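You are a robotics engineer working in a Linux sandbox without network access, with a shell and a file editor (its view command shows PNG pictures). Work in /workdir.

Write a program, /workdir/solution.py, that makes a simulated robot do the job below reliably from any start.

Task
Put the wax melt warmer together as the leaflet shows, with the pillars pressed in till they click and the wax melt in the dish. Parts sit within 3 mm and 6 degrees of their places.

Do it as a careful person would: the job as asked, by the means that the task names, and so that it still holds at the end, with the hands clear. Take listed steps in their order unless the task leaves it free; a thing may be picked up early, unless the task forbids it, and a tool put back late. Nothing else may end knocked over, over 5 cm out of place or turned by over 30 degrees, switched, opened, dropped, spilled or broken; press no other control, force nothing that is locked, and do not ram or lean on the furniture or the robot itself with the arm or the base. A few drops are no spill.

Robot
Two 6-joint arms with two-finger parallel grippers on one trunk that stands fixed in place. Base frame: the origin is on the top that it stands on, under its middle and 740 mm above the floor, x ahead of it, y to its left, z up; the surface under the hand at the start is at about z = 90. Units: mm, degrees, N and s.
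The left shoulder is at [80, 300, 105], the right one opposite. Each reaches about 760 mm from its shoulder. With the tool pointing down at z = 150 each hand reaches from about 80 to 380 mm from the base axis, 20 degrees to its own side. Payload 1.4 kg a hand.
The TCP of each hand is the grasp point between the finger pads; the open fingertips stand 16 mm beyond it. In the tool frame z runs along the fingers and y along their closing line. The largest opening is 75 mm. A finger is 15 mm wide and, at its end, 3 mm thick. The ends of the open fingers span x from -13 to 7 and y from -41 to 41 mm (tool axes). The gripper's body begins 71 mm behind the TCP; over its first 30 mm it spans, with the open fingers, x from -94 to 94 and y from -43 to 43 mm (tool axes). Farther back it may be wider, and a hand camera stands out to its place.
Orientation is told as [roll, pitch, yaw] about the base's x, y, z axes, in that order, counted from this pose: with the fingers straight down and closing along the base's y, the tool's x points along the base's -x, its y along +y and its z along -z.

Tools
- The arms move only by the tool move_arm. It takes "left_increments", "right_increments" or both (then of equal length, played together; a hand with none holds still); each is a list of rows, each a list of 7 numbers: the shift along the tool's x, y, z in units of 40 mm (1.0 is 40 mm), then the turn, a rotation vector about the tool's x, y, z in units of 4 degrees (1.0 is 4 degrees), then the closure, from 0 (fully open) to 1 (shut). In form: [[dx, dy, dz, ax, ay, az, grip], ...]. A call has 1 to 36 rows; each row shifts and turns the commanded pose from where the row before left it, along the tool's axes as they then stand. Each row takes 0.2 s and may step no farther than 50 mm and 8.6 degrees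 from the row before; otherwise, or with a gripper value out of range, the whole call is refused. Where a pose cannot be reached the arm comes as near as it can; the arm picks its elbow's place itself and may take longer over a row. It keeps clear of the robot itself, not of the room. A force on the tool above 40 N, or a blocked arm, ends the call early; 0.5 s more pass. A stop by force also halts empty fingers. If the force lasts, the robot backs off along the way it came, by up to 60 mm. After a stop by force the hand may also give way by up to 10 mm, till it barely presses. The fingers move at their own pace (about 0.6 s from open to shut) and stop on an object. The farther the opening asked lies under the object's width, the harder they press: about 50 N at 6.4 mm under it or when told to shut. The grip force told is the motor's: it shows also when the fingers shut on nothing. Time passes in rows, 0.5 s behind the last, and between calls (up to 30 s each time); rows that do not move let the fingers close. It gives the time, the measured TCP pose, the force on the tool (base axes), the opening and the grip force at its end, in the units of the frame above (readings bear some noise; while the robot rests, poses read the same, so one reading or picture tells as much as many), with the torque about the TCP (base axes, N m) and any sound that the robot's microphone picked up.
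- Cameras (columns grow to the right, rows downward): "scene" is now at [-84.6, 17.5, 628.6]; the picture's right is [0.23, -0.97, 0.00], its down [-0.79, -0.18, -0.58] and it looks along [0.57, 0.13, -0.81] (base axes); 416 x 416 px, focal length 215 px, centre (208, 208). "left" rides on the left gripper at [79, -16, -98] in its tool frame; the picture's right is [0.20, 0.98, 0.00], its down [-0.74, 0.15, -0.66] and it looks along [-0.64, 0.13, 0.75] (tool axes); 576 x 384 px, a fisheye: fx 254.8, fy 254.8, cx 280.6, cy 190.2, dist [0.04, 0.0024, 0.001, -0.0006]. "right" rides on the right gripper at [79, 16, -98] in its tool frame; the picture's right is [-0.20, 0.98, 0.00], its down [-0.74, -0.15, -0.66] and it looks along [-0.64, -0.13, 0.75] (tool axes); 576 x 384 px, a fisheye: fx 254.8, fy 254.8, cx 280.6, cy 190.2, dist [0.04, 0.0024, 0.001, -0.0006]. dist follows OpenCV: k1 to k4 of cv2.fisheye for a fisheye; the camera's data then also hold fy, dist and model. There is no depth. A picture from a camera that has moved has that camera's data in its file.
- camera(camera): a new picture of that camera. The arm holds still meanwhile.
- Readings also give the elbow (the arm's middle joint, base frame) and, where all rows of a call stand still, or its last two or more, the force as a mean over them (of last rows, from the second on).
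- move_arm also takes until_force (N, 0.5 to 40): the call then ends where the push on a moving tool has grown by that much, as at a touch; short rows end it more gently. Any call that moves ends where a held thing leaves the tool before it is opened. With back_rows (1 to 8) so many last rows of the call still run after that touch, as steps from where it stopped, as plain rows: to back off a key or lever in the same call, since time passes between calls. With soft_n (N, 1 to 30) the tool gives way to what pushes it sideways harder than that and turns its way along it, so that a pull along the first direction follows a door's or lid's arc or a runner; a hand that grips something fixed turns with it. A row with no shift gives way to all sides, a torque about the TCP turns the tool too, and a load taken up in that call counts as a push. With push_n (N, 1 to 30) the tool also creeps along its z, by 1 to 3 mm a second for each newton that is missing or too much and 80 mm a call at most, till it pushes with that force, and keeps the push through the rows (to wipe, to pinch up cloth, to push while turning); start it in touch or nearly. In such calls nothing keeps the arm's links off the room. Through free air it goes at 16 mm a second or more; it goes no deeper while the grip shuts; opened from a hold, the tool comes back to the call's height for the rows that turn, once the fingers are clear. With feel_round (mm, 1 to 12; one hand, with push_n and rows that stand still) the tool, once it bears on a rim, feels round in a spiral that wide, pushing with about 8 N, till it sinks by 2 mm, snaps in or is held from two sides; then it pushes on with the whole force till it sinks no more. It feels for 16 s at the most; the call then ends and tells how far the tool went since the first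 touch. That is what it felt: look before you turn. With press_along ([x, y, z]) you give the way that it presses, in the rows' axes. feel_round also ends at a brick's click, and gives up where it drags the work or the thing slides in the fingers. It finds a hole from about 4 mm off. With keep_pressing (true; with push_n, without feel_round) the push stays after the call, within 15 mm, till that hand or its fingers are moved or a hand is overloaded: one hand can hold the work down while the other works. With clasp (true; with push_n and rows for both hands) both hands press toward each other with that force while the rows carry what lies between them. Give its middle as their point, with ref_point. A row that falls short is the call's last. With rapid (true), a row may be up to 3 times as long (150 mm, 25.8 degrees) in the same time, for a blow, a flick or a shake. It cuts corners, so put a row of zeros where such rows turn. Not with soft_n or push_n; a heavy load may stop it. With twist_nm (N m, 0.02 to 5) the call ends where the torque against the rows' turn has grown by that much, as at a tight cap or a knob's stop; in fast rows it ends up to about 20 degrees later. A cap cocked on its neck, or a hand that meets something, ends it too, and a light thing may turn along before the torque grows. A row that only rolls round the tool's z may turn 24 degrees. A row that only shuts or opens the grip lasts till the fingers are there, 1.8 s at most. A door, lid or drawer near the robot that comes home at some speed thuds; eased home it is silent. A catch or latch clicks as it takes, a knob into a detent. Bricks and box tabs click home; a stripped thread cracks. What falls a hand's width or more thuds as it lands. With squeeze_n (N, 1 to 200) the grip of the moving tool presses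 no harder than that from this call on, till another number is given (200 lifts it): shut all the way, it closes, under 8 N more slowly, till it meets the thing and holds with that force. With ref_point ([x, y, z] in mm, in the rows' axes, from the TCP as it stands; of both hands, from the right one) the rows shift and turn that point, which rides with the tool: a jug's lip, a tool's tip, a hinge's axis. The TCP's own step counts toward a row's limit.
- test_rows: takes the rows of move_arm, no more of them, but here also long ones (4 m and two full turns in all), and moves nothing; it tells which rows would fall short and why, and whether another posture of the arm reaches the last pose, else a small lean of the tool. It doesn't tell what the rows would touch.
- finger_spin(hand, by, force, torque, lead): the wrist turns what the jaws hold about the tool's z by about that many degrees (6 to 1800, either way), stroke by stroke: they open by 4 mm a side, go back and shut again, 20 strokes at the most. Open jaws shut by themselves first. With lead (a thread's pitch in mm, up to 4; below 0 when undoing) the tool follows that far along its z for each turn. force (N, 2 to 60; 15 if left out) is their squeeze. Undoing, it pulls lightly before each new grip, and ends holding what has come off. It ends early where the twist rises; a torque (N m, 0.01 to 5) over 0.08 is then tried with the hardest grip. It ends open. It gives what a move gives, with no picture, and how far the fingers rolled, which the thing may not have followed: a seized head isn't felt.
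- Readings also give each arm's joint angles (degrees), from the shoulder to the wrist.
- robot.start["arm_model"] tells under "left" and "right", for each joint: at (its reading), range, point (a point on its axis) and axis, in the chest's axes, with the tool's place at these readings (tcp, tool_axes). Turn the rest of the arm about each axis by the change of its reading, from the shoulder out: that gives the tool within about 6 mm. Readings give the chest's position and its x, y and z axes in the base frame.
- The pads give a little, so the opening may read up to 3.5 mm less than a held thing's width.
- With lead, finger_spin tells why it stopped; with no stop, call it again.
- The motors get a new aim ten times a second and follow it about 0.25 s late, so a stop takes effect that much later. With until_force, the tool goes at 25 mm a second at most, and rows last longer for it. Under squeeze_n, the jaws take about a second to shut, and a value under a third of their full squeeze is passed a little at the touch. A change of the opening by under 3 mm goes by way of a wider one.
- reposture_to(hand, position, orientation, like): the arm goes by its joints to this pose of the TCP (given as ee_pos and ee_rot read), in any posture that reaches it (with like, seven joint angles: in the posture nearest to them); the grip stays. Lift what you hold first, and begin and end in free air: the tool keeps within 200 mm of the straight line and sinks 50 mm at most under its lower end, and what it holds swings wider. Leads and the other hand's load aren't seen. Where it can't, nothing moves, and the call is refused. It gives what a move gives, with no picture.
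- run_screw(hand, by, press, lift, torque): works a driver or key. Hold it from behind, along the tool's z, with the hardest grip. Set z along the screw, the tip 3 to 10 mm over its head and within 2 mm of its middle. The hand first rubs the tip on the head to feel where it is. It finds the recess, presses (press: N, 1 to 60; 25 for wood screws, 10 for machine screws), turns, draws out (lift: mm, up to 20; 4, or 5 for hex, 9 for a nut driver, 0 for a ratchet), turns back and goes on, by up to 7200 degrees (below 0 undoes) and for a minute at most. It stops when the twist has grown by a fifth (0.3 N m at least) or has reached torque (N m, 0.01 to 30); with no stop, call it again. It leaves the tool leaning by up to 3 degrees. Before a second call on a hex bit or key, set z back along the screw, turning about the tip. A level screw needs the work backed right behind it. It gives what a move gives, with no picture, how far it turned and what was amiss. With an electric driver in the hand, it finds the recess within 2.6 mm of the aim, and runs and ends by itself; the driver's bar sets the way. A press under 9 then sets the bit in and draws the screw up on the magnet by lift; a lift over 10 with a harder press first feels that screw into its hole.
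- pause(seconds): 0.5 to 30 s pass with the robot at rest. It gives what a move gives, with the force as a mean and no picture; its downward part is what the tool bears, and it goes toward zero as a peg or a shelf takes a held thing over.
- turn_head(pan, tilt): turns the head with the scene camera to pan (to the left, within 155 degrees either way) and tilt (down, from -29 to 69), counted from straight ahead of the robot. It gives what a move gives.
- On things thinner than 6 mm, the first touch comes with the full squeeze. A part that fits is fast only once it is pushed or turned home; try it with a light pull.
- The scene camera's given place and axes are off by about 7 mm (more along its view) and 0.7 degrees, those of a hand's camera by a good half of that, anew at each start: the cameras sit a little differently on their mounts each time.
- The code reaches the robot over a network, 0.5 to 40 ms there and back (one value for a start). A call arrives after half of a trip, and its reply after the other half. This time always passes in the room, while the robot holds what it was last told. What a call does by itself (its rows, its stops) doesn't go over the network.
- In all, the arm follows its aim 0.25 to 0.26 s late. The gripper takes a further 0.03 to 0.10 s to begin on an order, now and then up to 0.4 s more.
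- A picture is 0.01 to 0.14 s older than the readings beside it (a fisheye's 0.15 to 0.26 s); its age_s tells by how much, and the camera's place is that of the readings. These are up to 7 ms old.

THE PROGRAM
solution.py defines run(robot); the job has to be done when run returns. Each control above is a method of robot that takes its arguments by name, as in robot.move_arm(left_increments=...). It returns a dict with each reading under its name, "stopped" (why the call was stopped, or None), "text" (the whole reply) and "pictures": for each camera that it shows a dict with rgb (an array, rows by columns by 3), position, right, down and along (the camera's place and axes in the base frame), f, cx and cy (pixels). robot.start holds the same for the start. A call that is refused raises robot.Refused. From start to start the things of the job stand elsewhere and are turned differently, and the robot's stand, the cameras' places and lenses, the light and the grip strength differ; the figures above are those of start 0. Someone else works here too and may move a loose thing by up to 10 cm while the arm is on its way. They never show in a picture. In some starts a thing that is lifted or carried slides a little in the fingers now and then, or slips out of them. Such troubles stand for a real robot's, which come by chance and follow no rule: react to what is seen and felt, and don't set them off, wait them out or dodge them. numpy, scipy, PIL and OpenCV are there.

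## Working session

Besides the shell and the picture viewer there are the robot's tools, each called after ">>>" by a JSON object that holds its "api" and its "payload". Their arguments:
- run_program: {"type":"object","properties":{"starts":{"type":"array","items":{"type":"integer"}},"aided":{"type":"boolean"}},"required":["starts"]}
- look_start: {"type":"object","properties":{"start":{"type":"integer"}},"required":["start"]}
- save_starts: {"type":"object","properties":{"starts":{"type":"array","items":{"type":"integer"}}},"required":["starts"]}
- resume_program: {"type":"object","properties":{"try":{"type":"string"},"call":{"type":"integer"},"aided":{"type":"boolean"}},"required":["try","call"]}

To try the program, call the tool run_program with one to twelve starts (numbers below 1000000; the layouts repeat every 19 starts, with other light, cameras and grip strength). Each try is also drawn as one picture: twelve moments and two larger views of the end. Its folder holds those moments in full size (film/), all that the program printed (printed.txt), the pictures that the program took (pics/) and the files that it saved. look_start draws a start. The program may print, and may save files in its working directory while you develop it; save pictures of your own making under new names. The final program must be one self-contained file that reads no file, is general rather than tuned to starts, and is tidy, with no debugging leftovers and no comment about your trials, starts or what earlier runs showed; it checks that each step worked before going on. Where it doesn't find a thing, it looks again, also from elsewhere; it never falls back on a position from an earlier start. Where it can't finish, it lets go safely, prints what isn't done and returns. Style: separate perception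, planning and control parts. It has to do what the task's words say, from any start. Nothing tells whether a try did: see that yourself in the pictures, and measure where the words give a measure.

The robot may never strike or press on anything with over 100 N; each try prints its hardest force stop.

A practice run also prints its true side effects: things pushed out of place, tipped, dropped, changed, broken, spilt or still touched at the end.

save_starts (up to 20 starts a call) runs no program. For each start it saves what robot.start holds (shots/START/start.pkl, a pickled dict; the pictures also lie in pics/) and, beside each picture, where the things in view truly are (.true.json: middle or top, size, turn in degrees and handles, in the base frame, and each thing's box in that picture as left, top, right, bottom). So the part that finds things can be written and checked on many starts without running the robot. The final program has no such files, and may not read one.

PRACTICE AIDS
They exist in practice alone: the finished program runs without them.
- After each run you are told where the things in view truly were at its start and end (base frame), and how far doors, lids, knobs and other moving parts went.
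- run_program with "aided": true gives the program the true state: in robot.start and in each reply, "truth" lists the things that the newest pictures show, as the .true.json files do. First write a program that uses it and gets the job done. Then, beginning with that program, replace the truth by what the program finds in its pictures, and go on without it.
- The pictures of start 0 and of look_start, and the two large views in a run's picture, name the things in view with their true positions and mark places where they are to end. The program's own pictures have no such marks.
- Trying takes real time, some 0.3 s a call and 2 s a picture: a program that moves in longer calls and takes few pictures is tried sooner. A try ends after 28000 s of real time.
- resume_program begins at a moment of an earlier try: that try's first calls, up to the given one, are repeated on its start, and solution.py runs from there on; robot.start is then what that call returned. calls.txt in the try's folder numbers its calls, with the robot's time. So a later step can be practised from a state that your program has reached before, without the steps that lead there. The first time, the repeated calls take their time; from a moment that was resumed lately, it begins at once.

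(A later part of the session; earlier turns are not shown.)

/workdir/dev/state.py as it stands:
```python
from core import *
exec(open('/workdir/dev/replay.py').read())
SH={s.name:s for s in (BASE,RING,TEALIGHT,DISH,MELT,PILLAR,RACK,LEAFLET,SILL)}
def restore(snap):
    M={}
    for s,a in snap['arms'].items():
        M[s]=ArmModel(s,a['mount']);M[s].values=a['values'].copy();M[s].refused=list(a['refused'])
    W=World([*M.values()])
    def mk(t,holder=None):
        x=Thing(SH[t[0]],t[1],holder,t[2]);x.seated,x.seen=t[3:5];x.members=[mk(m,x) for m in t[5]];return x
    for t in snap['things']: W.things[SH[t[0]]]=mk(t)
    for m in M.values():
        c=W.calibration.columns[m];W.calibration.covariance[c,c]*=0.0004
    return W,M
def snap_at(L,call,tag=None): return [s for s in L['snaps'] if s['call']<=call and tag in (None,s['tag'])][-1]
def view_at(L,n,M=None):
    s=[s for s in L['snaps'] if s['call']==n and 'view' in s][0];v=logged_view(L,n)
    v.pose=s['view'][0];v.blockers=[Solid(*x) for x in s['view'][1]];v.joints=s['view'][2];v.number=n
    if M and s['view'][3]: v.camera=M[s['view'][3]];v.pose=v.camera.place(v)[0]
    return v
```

```bash
cd /workdir; cat src/f_planning.py
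```

```text
# ======================================================================================
# Planning: grips, postures and routes
# ======================================================================================

class Way(NamedTuple):
    """A way of taking a part.

    side picks the side of a ring, or shifts the fingers along a pillar that lies. Such a pillar may also
    be met at a skew, and then swings into line as the fingers shut.
    """

    heading: float
    pitch: float
    side: float
    skew: float


@dataclass
class Grip:
    """How a part is taken and set down.

    width: of what the fingers close on; opening: before they close; tips: the fingertips' height over the
    part's underside; waist: the height at which it is taken if it lies; pinch: how far beyond the TCP the
    pads meet it; entry: how deep it goes into its seat; aside: how far its middle lies from the fingers;
    lift: what draws it out of where it stands; headroom: the height over the seat at which it arrives;
    release: how far the fingers open to let it go; play: how far beside its seat it may be seen when it
    is down; guided: whether its seat centres it; steepest: the most pitch at which it fits into its seat.
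    """

    shape: Shape
    width: float
    opening: float
    tips: float
    waist: float
    pinch: float
    squeeze: float
    entry: float
    aside: float = 0.0
    lift: float = 16.0
    headroom: float = 30.0
    release: float = 10.0
    play: float = 4.5
    guided: bool = True
    steepest: float = 52.0

    def opening_for(self, part, skew=0.0):
        """The fingers open less for a part that may lie close to others."""
        cramped = part.tumbled or (part.holder and part.holder.shape is BASE)
        return min(self.width + self.release + 3.0, self.opening) + 0.6 * abs(skew) if cramped else self.opening

    def crosswise(self, part):
        return is_lying(part) and not self.aside

    def tool(self, part, way):
        """The tool's pose on a part: as near to a way of taking it as lets it close square to the axis."""
        heading, pitch, side, skew = way
        if self.crosswise(part):
            rotation = hand_rotation(heading - wrap(heading - bearing(part[:3, 2]), 180.0) + skew, pitch)
            pinch = (np.max(FINGERTIP @ -rotation[2]) - min(self.shape.radius - 2.0, 10.0)) / -rotation[2, 2]
            return pose(apply(part, (0.0, 0.0, self.waist + 15.0 * side)) - pinch * rotation[:, 2], rotation)
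        tips = self.tips
        if tilt_of(part) > 90.0:
            part = part @ self.shape.flip
            tips = tips if self.shape.reversible else max(self.shape.height - self.waist - 6.0, 3.0)
        rotation = hand_rotation(heading, pitch)
        local = part[:3, :3].T @ squaring(rotation[:, 1], part[:3, 2]) @ rotation
        reach = (local @ (0.0, side * self.aside, self.pinch)) * (1.0, 1.0, 0.0)
        return part @ pose((0.0, 0.0, tips + np.max(FINGERTIP @ -local[2])) - reach, local)

    def held(self, tool, part):
        """The part's pose in the tool frame once the fingers have shut and so centred it."""
        held = inverse(tool) @ part
        if self.shape.reversible and held[2, 2] > 0.0:
            held = held @ self.shape.flip
        if not self.aside:
            held = pose(rotation=squaring(held[:3, 2], np.array([0.0, 1.0, 0.0]))) @ held
            held[1, 3] = 0.0
        return held

    def seating_cost(self, held):
        """What speaks against setting a part into its seat the way it is held."""
        tool = inverse(held)
        pitch = 180.0 - tilt_of(tool)
        if pitch > self.steepest or apply(tool, FINGERTIP)[:, 2].min() < 0.5 * self.tips - 2.0:
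            return np.inf
        return (max(pitch - 50.0, 0.0) / 5.0) ** 2


FINGERTIP = np.array([[7.0, 0.0, 17.0], [-6.0, 0.0, 15.0]])
GRIPS = {grip.shape: grip for grip in (
    Grip(TEALIGHT, 38.0, 62.0, 6.8, 8.0, 11.0, 14.0, 5.0, headroom=22.0),
    Grip(PILLAR, 15.0, 40.0, 61.0, 58.0, 0.0, 60.0, 11.0, lift=22.0, headroom=36.0, steepest=68.0),
    Grip(RING, 29.0, 50.0, 1.3, 4.5, 11.0, 45.0, 9.0, aside=39.5, headroom=24.0),
    Grip(DISH, 58.0, 75.0, 15.0, 21.0, 7.0, 22.0, 11.0, headroom=26.0),
    Grip(MELT, 28.0, 52.0, 7.0, 9.5, 10.0, 12.0, 17.0, headroom=32.0, release=6.0, play=1.8, guided=False))}
APPROACH = 45.0


def box_points(low, high, spacing):
    """Points on the surface of a box."""
    lines = [np.linspace(a, b, int((b - a) / spacing) + 2) for a, b in zip(low, high)]
    points = np.stack(np.meshgrid(*lines), -1).reshape(-1, 3)
    return points[((points == low) | (points == high)).any(1)]


def finger_points(opening):
    points = []
    for depth in (16.0, 8.0, -2.0, -12.0, -22.0, -34.0, -46.0, -58.0):
        rear, thick = -17.5 + 0.81 * depth, 7.2 - 0.3 * depth
        across = [(x, 0.0) for x in np.linspace(rear, 8.0, int((8.0 - rear) / 12) + 2)] + [(8.0, thick), (rear / 2, thick / 2)]
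        points += [(x, sign * (opening / 2 + y), depth) for x, y in across for sign in (-1, 1)]
    return np.array(points)


class Planner:
    """Chooses postures and routes for one arm that keep its hand and load clear of everything."""

    PITCHES = (15.0, 10.0, 20.0, 5.0, 25.0, 30.0, 35.0, 40.0, -5.0, 45.0, 50.0, -12.0, -20.0, -27.0, -33.0)
    TWISTS = np.arange(-105.0, 106.0, 15.0)
    LEAST_ROOM, AMPLE_ROOM = 4.0, 20.0

    def __init__(self, model, obstacles, opening, load=None, give=0.0):
        """load is the shape of what the hand holds and its pose there. The fingers may come nearer by give."""
        self.model, self.side, self.obstacles, self.give = model, model.side, obstacles, give
        camera = box_points((-14.0,) * 3, (14.0,) * 3, 14.0) + model.mount[:3, 3]
        bracket = np.linspace(model.mount[:3, 3], (10.0, 0.0, -130.0), 6)
        self.body = np.vstack([box_points((-94.0, -66.0, -100.0), (14.0, 66.0, -60.0), 17.0),
                               box_points((-80.0, -38.0, -230.0), (-8.0, 38.0, -120.0), 38.0), camera, bracket])
        self.points = np.vstack([self.body, finger_points(opening)]
                                + ([apply(load[1], load[0].points())] if load else []))

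    def azimuth(self, point):
        return bearing(point[:2] - shoulder(self.side)[:2])

    def radius(self, point):
        return float(np.linalg.norm(point[:2] - shoulder(self.side)[:2]))

    def reaches(self, tool, margin=0.0):
        joints = self.model.joints(tool)
        return bool(np.all(joints > JOINT_LOW + margin) and np.all(joints < JOINT_HIGH - margin))

    def room(self, tool, passing=False):
        """The room round the hand and its load. At work, guided by sight, the fingers need less of it."""
        points, split = apply(tool, self.points), len(self.body)
        gaps = points[:, 2].copy()
        if not passing:
            gaps[split:] = np.where(gaps[split:] < -0.5, -self.give, np.inf)
        folded = self.radius(tool[:3, 3]) < 250.0
        for solid in self.obstacles + (link_solids(self.side, joints_for(self.side, tool))[:1] if folded else []):
            if solid.distance(tool[:3, 3]) < 200.0:
                gaps = np.minimum(gaps, solid.distance(points))
        return float(min(gaps[:split].min() - 3.0, (gaps[split:].min() + self.give) * (1.0 if passing else 2.0)))

    def posture_cost(self, tools):
        """How awkward it is to work at the first of these poses and to pass through the others."""
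        if not all(self.reaches(tool, 1.0) for tool in tools) or any(self.model.balks_at(tool) for tool in tools):
            return np.inf
        room = np.inf
        for tool in tools:
            room = min(room, self.room(tool))
            if room < self.LEAST_ROOM:
                return np.inf
        joints = self.model.joints(tools[0])
        return ((joints[5] / 55.0) ** 2 + (max(self.AMPLE_ROOM - room, 0.0) / 7.0) ** 2
                + (max(50.0 - joints[2], 0.0) / 12.0) ** 2 + (max(joints[2] - 150.0, 0.0) / 12.0) ** 2
                + (self.radius(tools[0][:3, 3]) / 400.0) ** 2)

    def taking_cost(self, grip, tool):
        return self.posture_cost([tool, backed(tool, APPROACH), raised(tool, grip.lift)])

    def _twists(self, held, place):
        """The turns about the axis of an upright place that let the hand face about away from the shoulder."""
        closing = (place @ inverse(held))[:3, 1]
        return self.azimuth(place[:3, 3]) - bearing(np.cross(closing, (0, 0, 1))) + self.TWISTS

    def _best(self, grip, tools, extra):
        costs = [cost + self.posture_cost([tool, raised(tool, grip.headroom), backed(raised(tool, 12.0), 30.0)])
                 for tool, cost in zip(tools, extra)]
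        return tools[int(np.argmin(costs))], min(costs)

    def best_seating(self, grip, held, seat):
        """The best tool pose, and its cost, that puts a held part on its seat."""
        cost, period = grip.seating_cost(held), grip.shape.period
        if not np.isfinite(cost):
            return None, cost
        turns = np.arange(0.0, 360.0, period) if period else self._twists(held, seat)
        return self._best(grip, [seat @ upright(0, 0, 0, angle) @ inverse(held) for angle in turns], [cost] * len(turns))

    def best_laying(self, grip, held, stop):
        """The best tool pose, and its cost, that lays a held part on the table. It may be let go leaning."""
        shape, lying, stop = grip.shape, is_lying(stop), grip.shape.at_rest(stop)
        turns = 90.0 - bearing(inverse(held)[:3, 1]) + np.array([0.0, 180.0]) if lying else self._twists(held, stop)
        topples = abs(90.0 * lying - np.degrees(np.arctan2(2 * shape.radius, shape.height)))
        middle, tools, costs = pose(apply(held, shape.middle)), [], []
        for angle in turns:
            level = stop @ upright(0, 0, 0, angle) @ inverse(held)
            pitch = np.degrees(np.arctan2(-level[2, 0], -level[2, 2]))
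            for lean in np.arange(0.0, min(0.55 * topples, 33.0, max(abs(pitch) - 20.0, 1.0)), 6.0):
                tool = level @ middle @ pose(rotation=turn(1, lean * np.sign(pitch))) @ inverse(middle)
                tools.append(raised(tool, -shape.lowest(tool @ held)))
                costs.append((lean / 15.0) ** 2 + (12.0 if topples < 15.0 else 0.0))
        return self._best(grip, tools, costs)

    def viewpoint(self, point, twist):
        """A pose from which the hand's camera looks at a point from near by, past the fingers, or None."""
        sight = turn(1, -20.0)[:, 2]
        for distance, less, pitch in itertools.product((230.0, 290.0, 350.0), (1.0, 0.5), (0, 10, -10, 20, -20, 30, 40)):
            rotation = hand_rotation(self.azimuth(point) + less * twist, pitch)
            tool = pose(point - rotation @ (self.model.mount[:3, 3] + distance * sight), rotation)
            if self.reaches(tool, 2.0) and not self.model.balks_at(tool) and self.room(tool, True) > 15.0:
                return tool
        return None

    def perch(self, tool, radius, height):
        """A pose in the same direction from the shoulder, tipped only as far as the height needs."""
        azimuth = self.azimuth(tool[:3, 3])
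        position = shoulder(self.side) * (1, 1, 0) + radius * direction(azimuth) + (0, 0, height)
        for tip in (0.0, 5.0, -8.0, 10.0, -16.0, 15.0, 20.0, 25.0):
            perch = pose(position, turn(2, azimuth) @ turn(1, -tip) @ turn(2, -azimuth) @ tool[:3, :3])
            if self.reaches(perch, 1.0):
                return perch
        return None

    def through(self, stations):
        """Poses in short steps along the joint-space legs between stations."""
        path = [stations[0]]
        for start, end in zip(stations, stations[1:]):
            first, last = self.model.joints(start), self.model.joints(end)
            step = step_between(start, end)
            count = int(max(np.linalg.norm(step[:3]) / 22.0, np.linalg.norm(step[3:]) / 5.0,
                            np.abs(last - first).max() / 7.0, abs(last[0] - first[0]) * self.radius(end[:3, 3]) / 1300.0)) + 1
            if np.abs(step).max() > 0.05:
                path += [self.model.tool(first + (last - first) * k / count) for k in range(1, count + 1)]
        return path

    def route(self, start, goal):
        """The best way to a goal: it swings at the smaller of the two reaches and rises only as needed."""
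        ends = [(tool, self.radius(tool[:3, 3]), tool[2, 3]) for tool in (start, goal)]
        inner, low = min(end[1] for end in ends), min(end[2] for end in ends)
        swing = abs(wrap(self.azimuth(start[:3, 3]) - self.azimuth(goal[:3, 3])))
        options = [[start, goal]] if swing < 12.0 else []
        for radius, height in itertools.product({max(inner, 170.0), max(inner - 90.0, 170.0), 200.0},
                                                (low, low + 30.0, low + 60.0, 165.0, 200.0, 235.0)):
            perches = [self.perch(tool, radius, height) for tool, _, _ in ends]
            rises = [self.perch(tool, own, height) if height > level + 5.0 else None for tool, own, level in ends]
            if height >= low and all(perch is not None for perch in perches):
                for first, last in itertools.product(*[[None] + [rise] * (rise is not None) for rise in rises]):
                    options.append([station for station in (start, first, *perches, last, goal) if station is not None])
        least = min(self.room(start, True) - 1.5, self.room(goal, True) - 1.5, self.LEAST_ROOM + 2.0)
        best, best_cost = None, np.inf
        for stations in sorted(options, key=self._length):
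            cost = self._length(stations) / 60.0
            if cost >= best_cost:
                break
            path = self.through(stations)
            for tool in path[1:-1]:
                room = self.room(tool, True)
                cost += np.inf if room < least else (max(self.AMPLE_ROOM - room, 0.0) / 6.0) ** 2
                if cost >= best_cost:
                    break
            else:
                best, best_cost = path, cost
        return best or self._detour(start, goal, least)

    def _detour(self, start, goal, least):
        """Grows a tree of clear legs through random poses from each end, till the two trees meet."""
        def clear(first, last):
            return all(self.room(tool, True) >= least for tool in self.through([first, last])[1:])

        random, trees = np.random.default_rng(0), ([[start]], [[goal]])
        for growing in itertools.islice(itertools.cycle((0, 1)), 900):
            branch = trees[growing][random.integers(len(trees[growing]))]
            station = shifted(branch[-1], random.normal((0, 0, 30), 30.0)) @ step_pose(random.normal(0, (0, 0, 0, 2, 6, 10)))
            if station[2, 3] > 260.0 or not self.reaches(station, 1.0) or not clear(branch[-1], station):
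                continue
            trees[growing].append(branch + [station])
            other = max(trees[1 - growing][-6:], key=lambda branch: branch[-1][2, 3])
            if clear(station, other[-1]):
                stations = (branch + [station] + other[::-1])[::1 - 2 * growing]
                for k in range(len(stations) - 2, 0, -1):
                    if clear(stations[k - 1], stations[k + 1]):
                        del stations[k]
                return self.through(stations)
        return None

    @staticmethod
    def _length(stations):
        return sum(np.linalg.norm(step_between(start, end) * (1, 1, 1, 2, 2, 2)) for start, end in zip(stations, stations[1:]))


# ======================================================================================
# Planning: which arm moves which part where
# ======================================================================================

STEPS = (TEALIGHT, PILLAR, PILLAR, PILLAR, RING, DISH, MELT)
SEATS = {TEALIGHT: [pose((0.0, 0.0, 17.0))], PILLAR: [pose(hole + (0.0, 0.0, 11.0)) for hole in HOLES],
         RING: [pose((0.0, 0.0, 100.0))], DISH: [pose((0.0, 0.0, 98.0))], MELT: [pose((0.0, 0.0, 113.5))]}


class Dispatcher:
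    """Plans transfers. A target is a Thing that is not there yet: on the base, or on the table."""

    LEAST_COST, EASY, RELAY_COST, CHANGE_COST = 2.0, 10.0, 3.0, 2.0
    PILLAR_VARIANTS = [(side, skew) for skew in (0.0, -22.0, 22.0, -42.0, 42.0) for side in (0.0, -1.0, 1.0, -2.4, 1.6)]

    def __init__(self, world, models):
        self.world, self.models = world, models

    def obstacles(self, at, without=None):
        """What a hand keeps clear of at a part or target. On the base, that is only the other pillars."""
        stand = self.world.things.get(BASE)
        if at.holder is not stand:
            return self.world.solids(without) + FIXED_SOLIDS
        solids = [solid for thing in self.world.things.values() if thing is not stand for solid in thing.solids(without)]
        return solids + FIXED_SOLIDS + (stand.solids(without)[1:] if at.shape is PILLAR else [])

    def setting(self, model, held, target, without=None):
        """The best tool pose, and its cost, that puts a held part on a target."""
        grip = GRIPS[target.shape]
        planner = Planner(model, self.obstacles(target, without), grip.width + grip.release)
        return (planner.best_seating if target.holder else planner.best_laying)(grip, held, target.place)

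    def transfer(self, model, part, target, gone=None):
        """The cost at which an arm takes a part for a target, and the best way to do that."""
        grip, place, best, gone = GRIPS[part.shape], part.place, (np.inf, None), gone or part
        crosswise, variants = grip.crosswise(place), ((1.0, 0.0), (-1.0, 0.0)) if grip.aside else ((0.0, 0.0),)
        if crosswise and part.shape is PILLAR:
            variants = self.PILLAR_VARIANTS[:None if part is gone else 3]
        turn_matters = part.tumbled or bool(part.shape.period and target and target.holder)
        for side, skew in variants:
            taking = Planner(model, self.obstacles(part, gone), grip.opening_for(part, skew), give=2.5 * part.tumbled)
            azimuth = taking.azimuth(place[:3, 3])
            twists = wrap(bearing(place[:3, 2]) - azimuth + np.array([0.0, 180.0])) if crosswise else taking.TWISTS
            for pitch in Planner.PITCHES:
                least = (pitch / 30.0) ** 2 + abs(side) + abs(skew) / 7.0 if crosswise else ((pitch - 13.0) / 14.0) ** 2
                setting = None
                for twist in sorted(twists, key=abs):
                    if least + ((twist + skew) / 80.0) ** 2 + (0.0 if turn_matters else setting or 0.0) >= best[0]:
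                        break
                    way = Way(azimuth + twist, pitch, side, skew)
                    tool = grip.tool(place, way)
                    cost = least + taking.taking_cost(grip, tool)
                    if cost < best[0] and target and (setting is None or turn_matters):
                        setting = self.setting(model, grip.held(tool, place), target, gone)[1]
                    if cost + (setting or 0.0) < best[0]:
                        best = (cost + (setting or 0.0), way)
        return best

    def seats(self, shape, side):
        """The free seats of a shape, those farthest from an arm first."""
        stand = self.world.things[BASE]
        taken = [member.pose[:3, 3] for member in stand.members if member.shape is shape and member.seated]
        free = [Thing(shape, seat, stand) for seat in SEATS[shape]
                if all(np.linalg.norm(seat[:3, 3] - place) > 10.0 for place in taken)]
        return sorted(free, key=lambda seat: -np.linalg.norm(seat.place[:3, 3] - shoulder(side)))

    def stops(self, shape, sides, count, lying, without=None):
        """Bare places on the table that suit these arms best: to stand on and, if asked, to lie on."""
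        grid, size = square_grid(280.0, 35.0) + (290.0, 0.0, 0.0), max(shape.radius, lying * shape.height / 2)
        grid = grid[(grid[:, 0] > 120.0) & (grid[:, 0] < 420.0)]
        gaps = np.min([solid.distance(grid + (0, 0, 4.0)) for solid in self.world.solids(without) + FIXED_SOLIDS], 0)
        cost = (np.maximum(size + 70.0 - gaps, 0.0) / 20.0) ** 2 + sum(
            ((np.linalg.norm(grid - shoulder(side) * (1, 1, 0), axis=1) - 290.0) / 100.0) ** 2 for side in sides)
        places = [grid[k] for k in np.argsort(cost) if gaps[k] > size + 25.0][:count]
        stops = [Thing(shape, pose(place), tumbled=lying or shape is PILLAR) for place in places]
        for place, twist in itertools.product(places * lying, (55.0, -55.0, 0.0, 90.0, -90.0)):
            rotation = turn(2, bearing(place - shoulder(sides[-1])) + twist) @ turn(1, 90.0)
            stops.append(Thing(shape, shape.at_rest(pose(place, rotation) @ pose(-shape.middle)), tumbled=True))
        return stops

    def to_seat(self, model, part, gone=None):
        """The cost at which an arm gets a part into a seat in one move, and that seat."""
        best = (np.inf, None)
        for rank, seat in enumerate(self.seats(part.shape, model.side)):
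            cost = self.transfer(model, part, seat, gone)[0] + 3.0 * rank
            best = (cost, seat) if cost < best[0] else best
            if best[0] < self.EASY:
                break
        return best

    def onward(self, model, stop, gone):
        """The cost at which an arm gets a part from a stop into a seat. A flat part must stand up on the way."""
        if stop.shape is PILLAR or not is_lying(stop.pose):
            return self.to_seat(model, stop, gone)[0]
        standing = Thing(stop.shape, pose(stop.middle * (1, 1, 0)))
        return self.RELAY_COST + self.transfer(model, stop, standing, gone)[0] + self.onward(model, standing, gone)

    def next_move(self, shape, working):
        """The side, part and target of the next move: to the part's seat or, if that is too hard, part way."""
        def first_part(side):
            parts = [part for part in self.world.parts(shape) if not part.seated]
            return min(parts, key=lambda part: (part.holder is self.world.things.get(RACK),
                                                np.linalg.norm(part.place[:3, 3] - shoulder(side))))

        moves = []
        for side, model in self.models.items():
            cost, seat = self.to_seat(model, first_part(side))
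            moves.append((cost + self.CHANGE_COST * (side != working), side, first_part(side), seat))
        best = min(moves, key=lambda move: move[0])
        for first, second in itertools.product(self.models, self.models) if best[0] > self.EASY else ():
            part = first_part(first)
            taking = self.RELAY_COST + self.transfer(self.models[first], part, None)[0]
            for stop in self.stops(shape, (first, second), 4, tilt_of(part.place) > 45.0, part) if taking < best[0] else ():
                cost = self.RELAY_COST + self.transfer(self.models[first], part, stop)[0]
                if cost + self.LEAST_COST < best[0]:
                    cost += self.onward(self.models[second], stop, part)
                    best = min(best, (cost, first, part, stop), key=lambda move: move[0])
        return best[1:] if np.isfinite(best[0]) else None

    def target_for_load(self, side, load, to_seat):
        """A seat, or else a place on the table, that an arm can reach with what it holds."""
        seats = self.seats(load.shape, side) if to_seat else []
        for target in seats + self.stops(load.shape, (side,), 12, True):
            if np.isfinite(self.setting(self.models[side], load.pose, target)[1]):
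                return target
        return None
```

```bash
cd /workdir; cat src/g_control.py; cat src/c_shapes.py
```

```text
# ======================================================================================
# Control: one arm, moved in true poses
# ======================================================================================

class Trouble(Exception):
    """A step did not work out."""


class Link:
    """The line to the robot. It counts the clicks that the microphone picks up."""

    def __init__(self, robot):
        self.robot, self.start, self.clicks = robot, robot.start, 0

    def call(self, name, **arguments):
        try:
            reply = getattr(self.robot, name)(**arguments)
        except self.robot.Refused as refusal:
            raise Trouble(f"the robot refused a call: {refusal}") from refusal
        self.clicks += any(sound in reply.get("heard", "") for sound in ("snap", "click"))
        return reply


class Load:
    """A part in the fingers. Its poses are told in the tool frame: as it was gripped, and as last seen."""

    def __init__(self, shape, gripped, width):
        self.shape, self.gripped, self.pose, self.width = shape, gripped, gripped, width
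        self.borne, self.tries = False, 0
        self.spread = (0.8, 1.2, 0.6, 2.0, 1.5, 2.0) if shape is RING else (0.6, 0.25, 0.6, 0.5, 1.0, 0.5)


class Arm:
    MOST_ROWS = 36
    WIND_UP = np.array([0.8, 0.0, 0.0, 0.0, 0.9, 0.9])

    def __init__(self, link, side, losses):
        """In losses it notes, by shape, where a part has slipped out of its fingers."""
        self.link, self.side, self.losses, self.load = link, side, losses, None
        self._note(link.start)
        self.closure, self.aim = 0.0, self.told
        self.model = ArmModel(side, inverse(self.told) @ View(link.start["pictures"][side]).told_pose)

    def _note(self, reply):
        rotation = Rotation.from_euler("xyz", reply[self.side + "_ee_rot"], degrees=True).as_matrix()
        self.told = pose(reply[self.side + "_ee_pos"], rotation @ POINTING_DOWN)
        self.opening = reply[self.side + "_gripper_width"]
        if self.load and self.opening < self.load.width - 4.0:
            lost, self.load = self.load, None
            self.losses[lost.shape] = apply(self.pose @ lost.pose, lost.shape.middle)
            raise Trouble(f"the {lost.shape.name} slipped out of the fingers")

    @property
    def joints(self):
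        return joints_for(self.side, self.told)

    @property
    def pose(self):
        return self.model.tool(self.joints)

    def solids(self):
        return link_solids(self.side, self.joints) + [solid.placed(self.pose) for solid in hand_solids(self.opening)]

    def settle(self):
        self._note(self.link.call("pause", seconds=0.5))

    def _send(self, steps, **options):
        """Sends steps as rows. Gives the reason if they were not all made."""
        rows = [[*map(float, np.r_[step[:3] / 40.0, step[3:] / 4.0]), float(self.closure)] for step in steps]
        for first in range(0, len(rows), self.MOST_ROWS):
            reply = self.link.call("move_arm", **{self.side + "_increments": rows[first:first + self.MOST_ROWS]}, **options)
            self._note(reply)
            if any("out of reach" in key for key in reply):
                return "out of reach"
            if reply["stopped"]:
                return reply["stopped"]
        return None

    def follow(self, path, pace=30.0, **options):
        """Goes through true poses, at most pace mm a row. Tells whether a force that was asked for stopped it."""
        steps, last = [], self.told
        for goal in path:
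            goal = forward(self.side, self.model.joints(goal))
            whole = step_between(last, goal)
            count = int(max(np.linalg.norm(whole[:3]) / pace, np.linalg.norm(whole[3:]) / 7.0)) + 1
            marks = [last @ step_pose(whole * k / count) for k in range(count + 1)]
            steps += [step_between(start, end) for start, end in zip(marks, marks[1:])]
            last = goal
        reason = self._send(steps, **options)
        self.aim = self.told if reason else last
        if reason == "out of reach":
            if np.linalg.norm(step_between(self.told, last)) > 4.0:
                self.model.refused.append(path[-1])
                raise Trouble(f"the {self.side} arm does not get there")
        elif reason and "until_force" not in options:
            raise Trouble(f"the {self.side} arm was stopped: {reason}")
        return reason not in (None, "out of reach")

    def edge_to(self, goal):
        """Comes down to goal with every joint arriving from the same side, so that its friction repeats."""
        self.follow([self.model.tool(self.model.joints(raised(goal, 6.0)) + self.WIND_UP), goal], pace=6.5)

    def lower(self, goal, force):
        """Takes the load slowly to goal or till it meets that force, and then stops pressing."""
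        self.load.borne = True
        self.follow([goal], pace=3.0, until_force=force)
        lead = step_between(self.aim, self.told)
        if np.linalg.norm(lead[:3]) > 1.8:
            self._send([lead])

    def lift(self, height):
        if self.load:
            self.load.borne = False
        self.follow([raised(self.pose, height)], pace=6.0)

    def open_to(self, opening):
        self.load, self.closure = None, float(np.clip(1.0 - opening / FULL_OPENING, 0.0, 1.0))
        self._send([np.zeros(6)])

    def shut(self, squeeze):
        self.closure = 1.0
        self._send([np.zeros(6)] * 2, squeeze_n=squeeze)


# ======================================================================================
# Perception: the shapes of the things. Each frame has its origin under the thing's middle.
# ======================================================================================

HOLE_CIRCLE = 43.4
HOLES = direction(np.array([90.0, 210.0, 330.0])) * HOLE_CIRCLE
FAR_SIDE, NEAR_SIDE = (-1.0, -0.02), (0.25, 1.0)
NEAR = 230.0


class Shape:
    """What a kind of thing looks like.

    period is the yaw after which it looks the same, or None if it is round. A search tries places that
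    lie spacing apart, at each of turns, and where the top has the tint, if one is given; its views may
    disagree by slack. An edge counts as met within tolerance pixels. A part that can tumble is a stack
    of sections in a colour, is searched for at each of tilts, and may be the same either way up.
    """

    name, radius, height, period = "", 0.0, 0.0, None
    spacing, turns, tint, lever, slack, least_merit, tolerance = 3.0, (0.0,), None, 0.0, 5.0, 0.4, 1.0
    sections, colour, tilts, reversible = (), EITHER, (), False

    @property
    def middle(self):
        return np.array([0.0, 0.0, self.height / 2])

    @property
    def flip(self):
        return pose(2 * self.middle, turn(1, 180.0))

    def points(self):
        """Points on the surface of a part."""
        count = int(np.clip(self.radius * 0.7, 8, 32))
        around = direction(np.arange(count) * 360.0 / count)
        return np.vstack([around * radius + (0, 0, height) for outer, bottom, top in self.sections
                          for radius in np.arange(outer, outer / 4, -14.0)
                          for height in np.linspace(bottom, top, int((top - bottom) / 14) + 2)])

    def lowest(self, where):
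        return float(apply(where, self.points())[:, 2].min())

    def at_rest(self, where):
        """The nearest pose in which it stands or lies on the table."""
        tilt = 90.0 * round(tilt_of(where) / 90.0) if self.sections else 0.0
        if tilt == 90.0:
            rotation = turn(2, bearing(where[:3, 2])) @ turn(1, tilt)
        else:
            rotation = turn(2, bearing(where[:3, 1]) - 90.0) @ turn(1, tilt)
        middle = np.r_[apply(where, self.middle)[:2], self.radius if tilt == 90.0 else self.height / 2]
        return pose(middle, rotation) @ pose(-self.middle)

    def solid(self):
        return Solid.cylinder(self.radius, 0.0, self.height)

    def cover(self):
        """The solid by which it hides other things."""
        return self.solid()

    def outline(self, eye):
        """The edges by which it is searched for."""
        raise NotImplementedError

    def marks(self, eye):
        """The edges that tell its yaw."""
        return np.zeros((0, 14))

    def close_up(self, eye):
        """The edges that are fitted from near by."""
        return self.outline(eye)

    def underside(self, eye):
        """The edges that show within its silhouette from below."""
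        return np.zeros((0, 14))

    def edges(self, eye, tumbled=False):
        if self.reversible and eye[2] < self.height / 2:
            return moved_edges(self.flip, self.edges(apply(self.flip, eye)))
        level = 0.15 * np.hypot(*eye[:2])
        if self.sections and eye[2] < self.height + level:
            return np.vstack([stack_edges(eye, self.sections, self.colour)] + [self.underside(eye)] * int(eye[2] < -level))
        return np.vstack([self.close_up(eye) if np.linalg.norm(eye) < NEAR else self.outline(eye), self.marks(eye)])


class Base(Shape):
    name, radius, height, period = "slate base", 58.0, 22.0, 120.0
    spacing, slack, least_merit = 4.0, 10.0, 0.33

    def outline(self, eye):
        return np.vstack([outline_edges(eye, self.radius, 0.0, self.height, DARK),
                          rim_edges(eye, self.radius, self.height, -DARK, NEAR_SIDE),
                          rim_edges(eye, 20.7, self.height, DARK, FAR_SIDE)])

    def marks(self, eye):
        return np.vstack([rim_edges(eye, 5.9, self.height, DARK, centre=hole) for hole in HOLES])


class Ring(Shape):
    name, radius, height, period, spacing, slack = "dish ring", 54.0, 9.0, 120.0, 4.0, 20.0
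    sections, colour, tilts, reversible = ((54.0, 0.0, 9.0),), DARK, (0, 14, 28, 45, 62, 80), True
    bore = 25.0

    def outline(self, eye):
        return np.vstack([outline_edges(eye, self.radius, 0.0, self.height, DARK),
                          rim_edges(eye, self.bore, 0.0, -DARK, FAR_SIDE),
                          rim_edges(eye, self.bore, self.height, -DARK, NEAR_SIDE)])

    def close_up(self, eye):
        return np.vstack([outline_edges(eye, self.radius, 0.0, self.height, EITHER),
                          rim_edges(eye, self.bore, self.height, DARK, FAR_SIDE),
                          rim_edges(eye, self.bore, self.height, EITHER, NEAR_SIDE)])

    def marks(self, eye):
        return np.vstack([rim_edges(eye, 5.3, self.height, DARK, centre=hole, count=18) for hole in HOLES])


class Tealight(Shape):
    name, radius, height, least_merit = "tealight", 19.0, 16.0, 0.52
    sections, tilts = ((19.0, 0.0, 16.0),), (0, 25, 55, 90, 125, 155, 180)

    def outline(self, eye):
        return rim_edges(eye, 18.7, self.height, CREAM)

    def close_up(self, eye):
        return np.vstack([rim_edges(eye, 18.4, self.height, 2.0 * WARM),
                          outline_edges(eye, self.radius, 0.4, self.height, EITHER)])


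class Dish(Shape):
    name, radius, height, spacing, least_merit, tolerance = "melt dish", 29.0, 32.0, 2.5, 0.27, 1.25
    sections, tilts = ((19.4, -0.4, 3.5), (23.0, 3.5, 10.6), (29.4, 10.6, 31.8)), (0, 20, 40, 65, 90, 120, 155, 180)
    bore, floor = 26.1, 15.5

    def solid(self):
        return Cup(super().solid(), pose((0.0, 0.0, self.height)), self.bore, self.height - self.floor)

    def outline(self, eye):
        blur = max(np.linalg.norm(eye) / 170.0 - 2.0, 0.0)
        return np.vstack([rim_edges(eye, 25.0 - blur, self.height, DARK, (-1.0, 0.15)),
                          rim_edges(eye, self.radius + blur, self.height, -DARK)])

    def close_up(self, eye):
        near = (0.1, 1.0)
        return np.vstack([rim_edges(eye, 26.3, 31.1, DARK, (-1.0, 0.0), count=40),
                          rim_edges(eye, 29.3, 31.5, EITHER, FAR_SIDE, count=26),
                          rim_edges(eye, 26.0, 31.5, DARK, near, count=26),
                          rim_edges(eye, 29.2, 31.8, -DARK, near),
                          rim_edges(eye, 29.35, 10.55, EITHER, (0.02, 1.0)),
                          wall_edges(eye, 29.2, 13.0, 27.0, EITHER)])

    def underside(self, eye):
        return np.vstack([rim_edges(eye, 19.4, -0.6, -DARK, (0.1, 1.0)), rim_edges(eye, 23.0, 10.8, DARK, (0.15, 1.0), count=64)])


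class Melt(Shape):
    name, radius, height, tint, tolerance = "wax melt", 14.5, 19.0, PURPLE, 1.4
    sections, colour, tilts, reversible = ((14.4, 0.6, 18.4),), PURPLE, (0, 30, 60, 90), True

    def outline(self, eye):
        return np.vstack([rim_edges(eye, 13.8, self.height, PURPLE, FAR_SIDE, count=40),
                          rim_edges(eye, 13.4, 0.0, PURPLE, (0.02, 1.0), count=40),
                          wall_edges(eye, 14.0, 3.0, 18.0, PURPLE)])

    def close_up(self, eye):
        return np.vstack([rim_edges(eye, 14.3, 17.8, PURPLE, FAR_SIDE, count=40),
                          rim_edges(eye, 14.3, 1.2, PURPLE, (0.02, 1.0), count=40),
                          wall_edges(eye, 14.7, 2.0, 17.0, PURPLE)])


class Pillar(Shape):
    name, radius, height = "brass pillar", 7.5, 98.0
    spigot, shoulder = 11.0, 89.0
    sections = ((4.8, 0.0, spigot), (7.5, spigot, shoulder), (3.5, shoulder, 95.5), (2.2, 95.5, 98.0))
    colour, tint, tilts = BRASS, BRASS, (0, 20, 45, 70, 90, 110, 135, 160)

    def edges(self, eye, tumbled=False):
        return stack_edges(eye, self.sections, self.colour) if tumbled else super().edges(eye)

    def cover(self):
        return Solid.cylinder(self.radius, 0.0, self.shoulder)

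    def outline(self, eye):
        return np.vstack([wall_edges(eye, self.radius, self.spigot + 2, self.shoulder - 1, BRASS),
                          rim_edges(eye, self.radius, self.shoulder, BRASS, FAR_SIDE)])

    def close_up(self, eye):
        slant = np.hypot(*eye[:2]) / np.linalg.norm(eye)
        return np.vstack([wall_edges(eye, self.radius, self.spigot + 2, self.shoulder - 1, BRASS),
                          rim_edges(eye, self.radius, self.shoulder, WARM, (-0.7 * slant, 0.0), count=36),
                          rim_edges(eye, self.radius, self.spigot - 0.3, WARM, (0.0, 0.6 * slant), count=36),
                          rim_edges(eye, 4.8, 0.0, WARM, (0.3 * slant, 1.0), count=30),
                          rim_edges(eye, self.radius, 88.3, EITHER, (0.35 * slant, 1.0), count=26),
                          rim_edges(eye, 1.9, self.height, EITHER, (-1.0, -0.3 * slant), count=14),
                          rim_edges(eye, 1.9, self.height, WARM, (-1.0, -0.3 * slant), count=12)])


class Rack(Shape):
    name, radius, height, period = "pillar rack", 74.0, 22.0, 180.0
    spacing, turns, tint, slack = 6.0, np.arange(0.0, 180.0, 7.5), WOOD, 10.0
    corners = ((-70.0, -25.0, 0.0), (70.0, 25.0, 22.0))
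    slots = [pose((along, 0.0, 11.0)) for along in (-45.0, 0.0, 45.0)]

    def solid(self):
        return Solid.box(*self.corners)

    def outline(self, eye):
        return box_edges(eye, *self.corners, WOOD)


class Leaflet(Shape):
    """A sheet that leans back toward +y. The origin lies under the middle of its last picture."""

    name, radius, height, period = "leaflet", 60.0, 60.0, 360.0
    spacing, turns, tint, lever = 4.0, np.arange(10.0, 171.0, 2.0), PURPLE, 200.0
    sheet = pose((-150.0, -30.4, 0.0), turn(0, 63.0))
    # The dark ovals of its print: across and up the sheet, and the two half widths.
    ovals = ((-151, 190, 46, 31), (-51, 182, 46, 31), (151, 221, 28, 18), (49, 100, 40, 23),
             (48, 42, 44, 28), (150, 67, 45, 45))

    def solid(self):
        behind = -self.sheet[:3, 2]
        box = Solid.box((-360.0, -31.0, 0.0), (60.0, 165.0, 266.0))
        return Solid(np.vstack([box.normals, -behind]), np.r_[box.offsets, -behind @ self.sheet[:3, 3]])

    def outline(self, eye):
        around = direction(np.arange(0.0, 360.0, 20.0))
        rows = [edge_rows(around * (wide, tall, 0) + (across, up, 0), np.cross((0, 0, 1), around / (wide, tall, 1)) * wide,
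                          around, DARK) for across, up, wide, tall in self.ovals]
        return moved_edges(self.sheet, np.vstack(rows))


class Sill(Shape):
    """The window sill behind the table. The origin lies under its front edge, and x points to the window."""

    name, height, least_merit = "window sill", 90.0, 0.7

    def solid(self):
        return Solid.box((5.0, -900.0, 0.0), (300.0, 900.0, self.height))

    def outline(self, eye):
        return line_edges((0.0, 0.0, self.height), (0.0, 300.0, self.height), (1.0, 0.0, 0.0), DARK, 6.0)


BASE, RING, TEALIGHT, DISH, MELT = Base(), Ring(), Tealight(), Dish(), Melt()
PILLAR, RACK, LEAFLET, SILL = Pillar(), Rack(), Leaflet(), Sill()
```

```bash
cd /workdir; cp -r src old/src_023; cat ed.py; cat hh.py; cat dev/inject.py; cat dr.py
```

```text
def sub(f,a,b):
    f='/workdir/'+f;s=open(f).read()
    assert s.count(a)==1,(f,a,s.count(a))
    open(f,'w').write(s.replace(a,b))
def between(f,a,b,new):
    f='/workdir/'+f;s=open(f).read()
    assert s.count(a)==1,(f,a,s.count(a))
    i=s.index(a);j=s.index(b,i) if b else len(s)
    open(f,'w').write(s[:i]+new+s[j:])
"""hh.py run_glob shape [k] : replays the k-th hunt for a shape"""
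import sys,re,time;sys.path.insert(0,'dev')
from state import *
def hunts(d,shape):
    lines=open(d+'/dev.txt').read().split('\n');pics=[];T=None;loss=None
    for i,l in enumerate(lines):
        if l.startswith('== survey'): pics=[]
        m=re.match(r'#(\d+) picture (left|right)',l)
        if m: pics.append(int(m[1]))
        if 'TRUTH' in l and shape.name in l: T=eval(l.split('TRUTH')[1])
        m=re.match(r'\s+HUNT (.*) reach 200.0 at \[(.*?)\]',l)
        if m and m[1]==shape.name: yield list(pics),np.array(m[2].split(),float),T,l
def q(sh,T): return f"mid {apply(T,sh.middle).round(1)} axis {T[:3,2]}"
def setup(d,shape,k):
    H=list(hunts(d,shape))
    if len(H)<=k: return None
    pics,c,T,l=H[k];L=load(d)
    nxt=[s for s in L['snaps'] if s['call']>=pics[-1] and s['tag']=='move']
    W,M=restore(nxt[0] if nxt else L['snaps'][-1]);W.things.pop(shape,None)
    return W,M,[view_at(L,n,M) for n in pics],c,T,l
if __name__=='__main__':
    shape=globals()[sys.argv[2]];k=int(sys.argv[3]) if len(sys.argv)>3 else 0
    old=Hunt._shake;finds=[]
    def sh(s,w,v,rest):
        r=old(s,w,v,rest);finds.append((r[0],rest,r[1]));return r
    Hunt._shake=sh
    for d in sorted(glob.glob('runs/'+sys.argv[1])):
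        S=setup(d,shape,k)
        if not S: continue
        W,M,views,c,T,l=S;finds.clear();t=time.time();W.hunt(views,shape,c,1.0)
        print(d,'T',T and (T['centre'],T['yaw'],T['tilt']),'was',l.split(': ')[1],f'{time.time()-t:.0f}s');seen=[]
        for m,rest,w in sorted(finds,key=lambda f:-f[0]):
            if all(np.linalg.norm(apply(w,shape.middle)-apply(o,shape.middle))>10 or w[:3,2]@o[:3,2]<0.9 for o in seen) and len(seen)<4:
                seen.append(w);print(f"     {m:.2f} {'R' if rest else ' '}",q(shape,w))


# ---------------- development only: practice drops ----------------
import zlib
DROP=DROP_SHAPES;Assembler.MOST_TROUBLES=4+2*len(DROP)
_tv=Assembler.travel
def _drop_travel(s,arm,goal):
    if not hasattr(s,'rng'):
        s.rng=np.random.default_rng(zlib.crc32(np.asarray(s.link.start['pictures']['scene']['rgb']).tobytes())+SALT)
        s.due={sh:(int(s.rng.integers(3)) if sh is PILLAR else 0) for sh in DROP};say('DUE',{k.name:v for k,v in s.due.items()})
    sh=arm.load and arm.load.shape
    if sh in s.due and arm.load.tries==1 and STEPS.count(sh)-s.steps_left().count(sh)==s.due[sh]:
        del s.due[sh];path=s.planner(arm).route(arm.pose,goal);k=max(int(s.rng.uniform(0.0,0.97)*len(path)),1)
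        arm.follow(path[1:k+1])
        if s.rng.random()<0.85:
            a=s.rng.uniform(0,360);tip=s.rng.uniform(8,20)
            for sign in (1,-1):
                g=pose(arm.pose[:3,3]+(0,0,6),step_pose(np.r_[0,0,0,sign*tip*direction(a)])[:3,:3]@arm.pose[:3,:3])
                if s.planner(arm).reaches(g,2.0) and s.planner(arm).room(g,True)>3: arm.follow([g]);break
        load,arm.load=arm.load,None;arm.closure=1-min((arm.opening+(18 if sh is RING else 12))/75,1)
        say('INJECT',sh.name,k,len(path),apply(arm.pose@load.pose,sh.middle))
        arm._send([np.zeros(6)]);arm.settle();arm.lift(15.0);arm.load=load;arm.closure=1.0;arm._send([np.zeros(6)]*2)
        say('INJECT: still held');return _tv(s,arm,goal)
    return _tv(s,arm,goal)
Assembler.travel=_drop_travel
_nm2=Assembler.next_move
class Done(Exception): pass
def _stop(s):
    if STOP and not s.due and not s.arms[s.working].load and len(s.steps_left())<getattr(s,'left_at',0): raise Done('recovered')
    if s.due: s.left_at=len(s.steps_left())
    return _nm2(s)
Assembler.next_move=_stop
_ch=Assembler.check
_lk=Assembler.look
def _look(s,arm=None):
    v=_lk(s,arm)
    for t in getattr(Trace,'truth',None) or []:
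        for sh in s.losses:
            if t['name'].startswith(sh.name) and (sh is not PILLAR or t.get('size',[0,0,0])[2]<90 or abs(t['centre'][2]-60)>3) and str(t['centre'])!=getattr(s,'told',{}).get(t['name']):
                s.told=dict(getattr(s,'told',{}),**{t['name']:str(t['centre'])});say('    TRUTH',{k:v for k,v in t.items() if k not in('box','handles')})
    return v
Assembler.look=_look
"""dr.py glob: compact story of the drops"""
import sys,glob,re
for d in sorted(glob.glob('/workdir/runs/'+sys.argv[1]),key=lambda d:(d.split('_')[0],int(d.split('start')[-1]))):
    out=[];on=False;truth=None
    for l in open(d+'/dev.txt'):
        l=re.sub(r' +',' ',l.strip()).replace('[ ','[').replace(' ]',']').replace('brass ','').replace('array','')
        if l.startswith('INJECT') or 'slipped' in l: on=True
        if not on or 'no room' in l: continue
        if l.startswith('== survey'): truth=None
        if l.startswith('TRUTH'):
            t=eval(l[6:])
            if truth is None or '-v' in sys.argv: out.append(f"T{t['centre']} yaw{t['yaw']} tilt{t['tilt']}")
            truth=t
        elif l.startswith(('INJECT','HUNT','!!','move','how','== lay','== put','== lose','Traceback','cpu','DETOUR')): out.append(l[:110])
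        elif 'snap' in l: out.append('snap')
    print(d.split('/')[-1],'; '.join(out))
```

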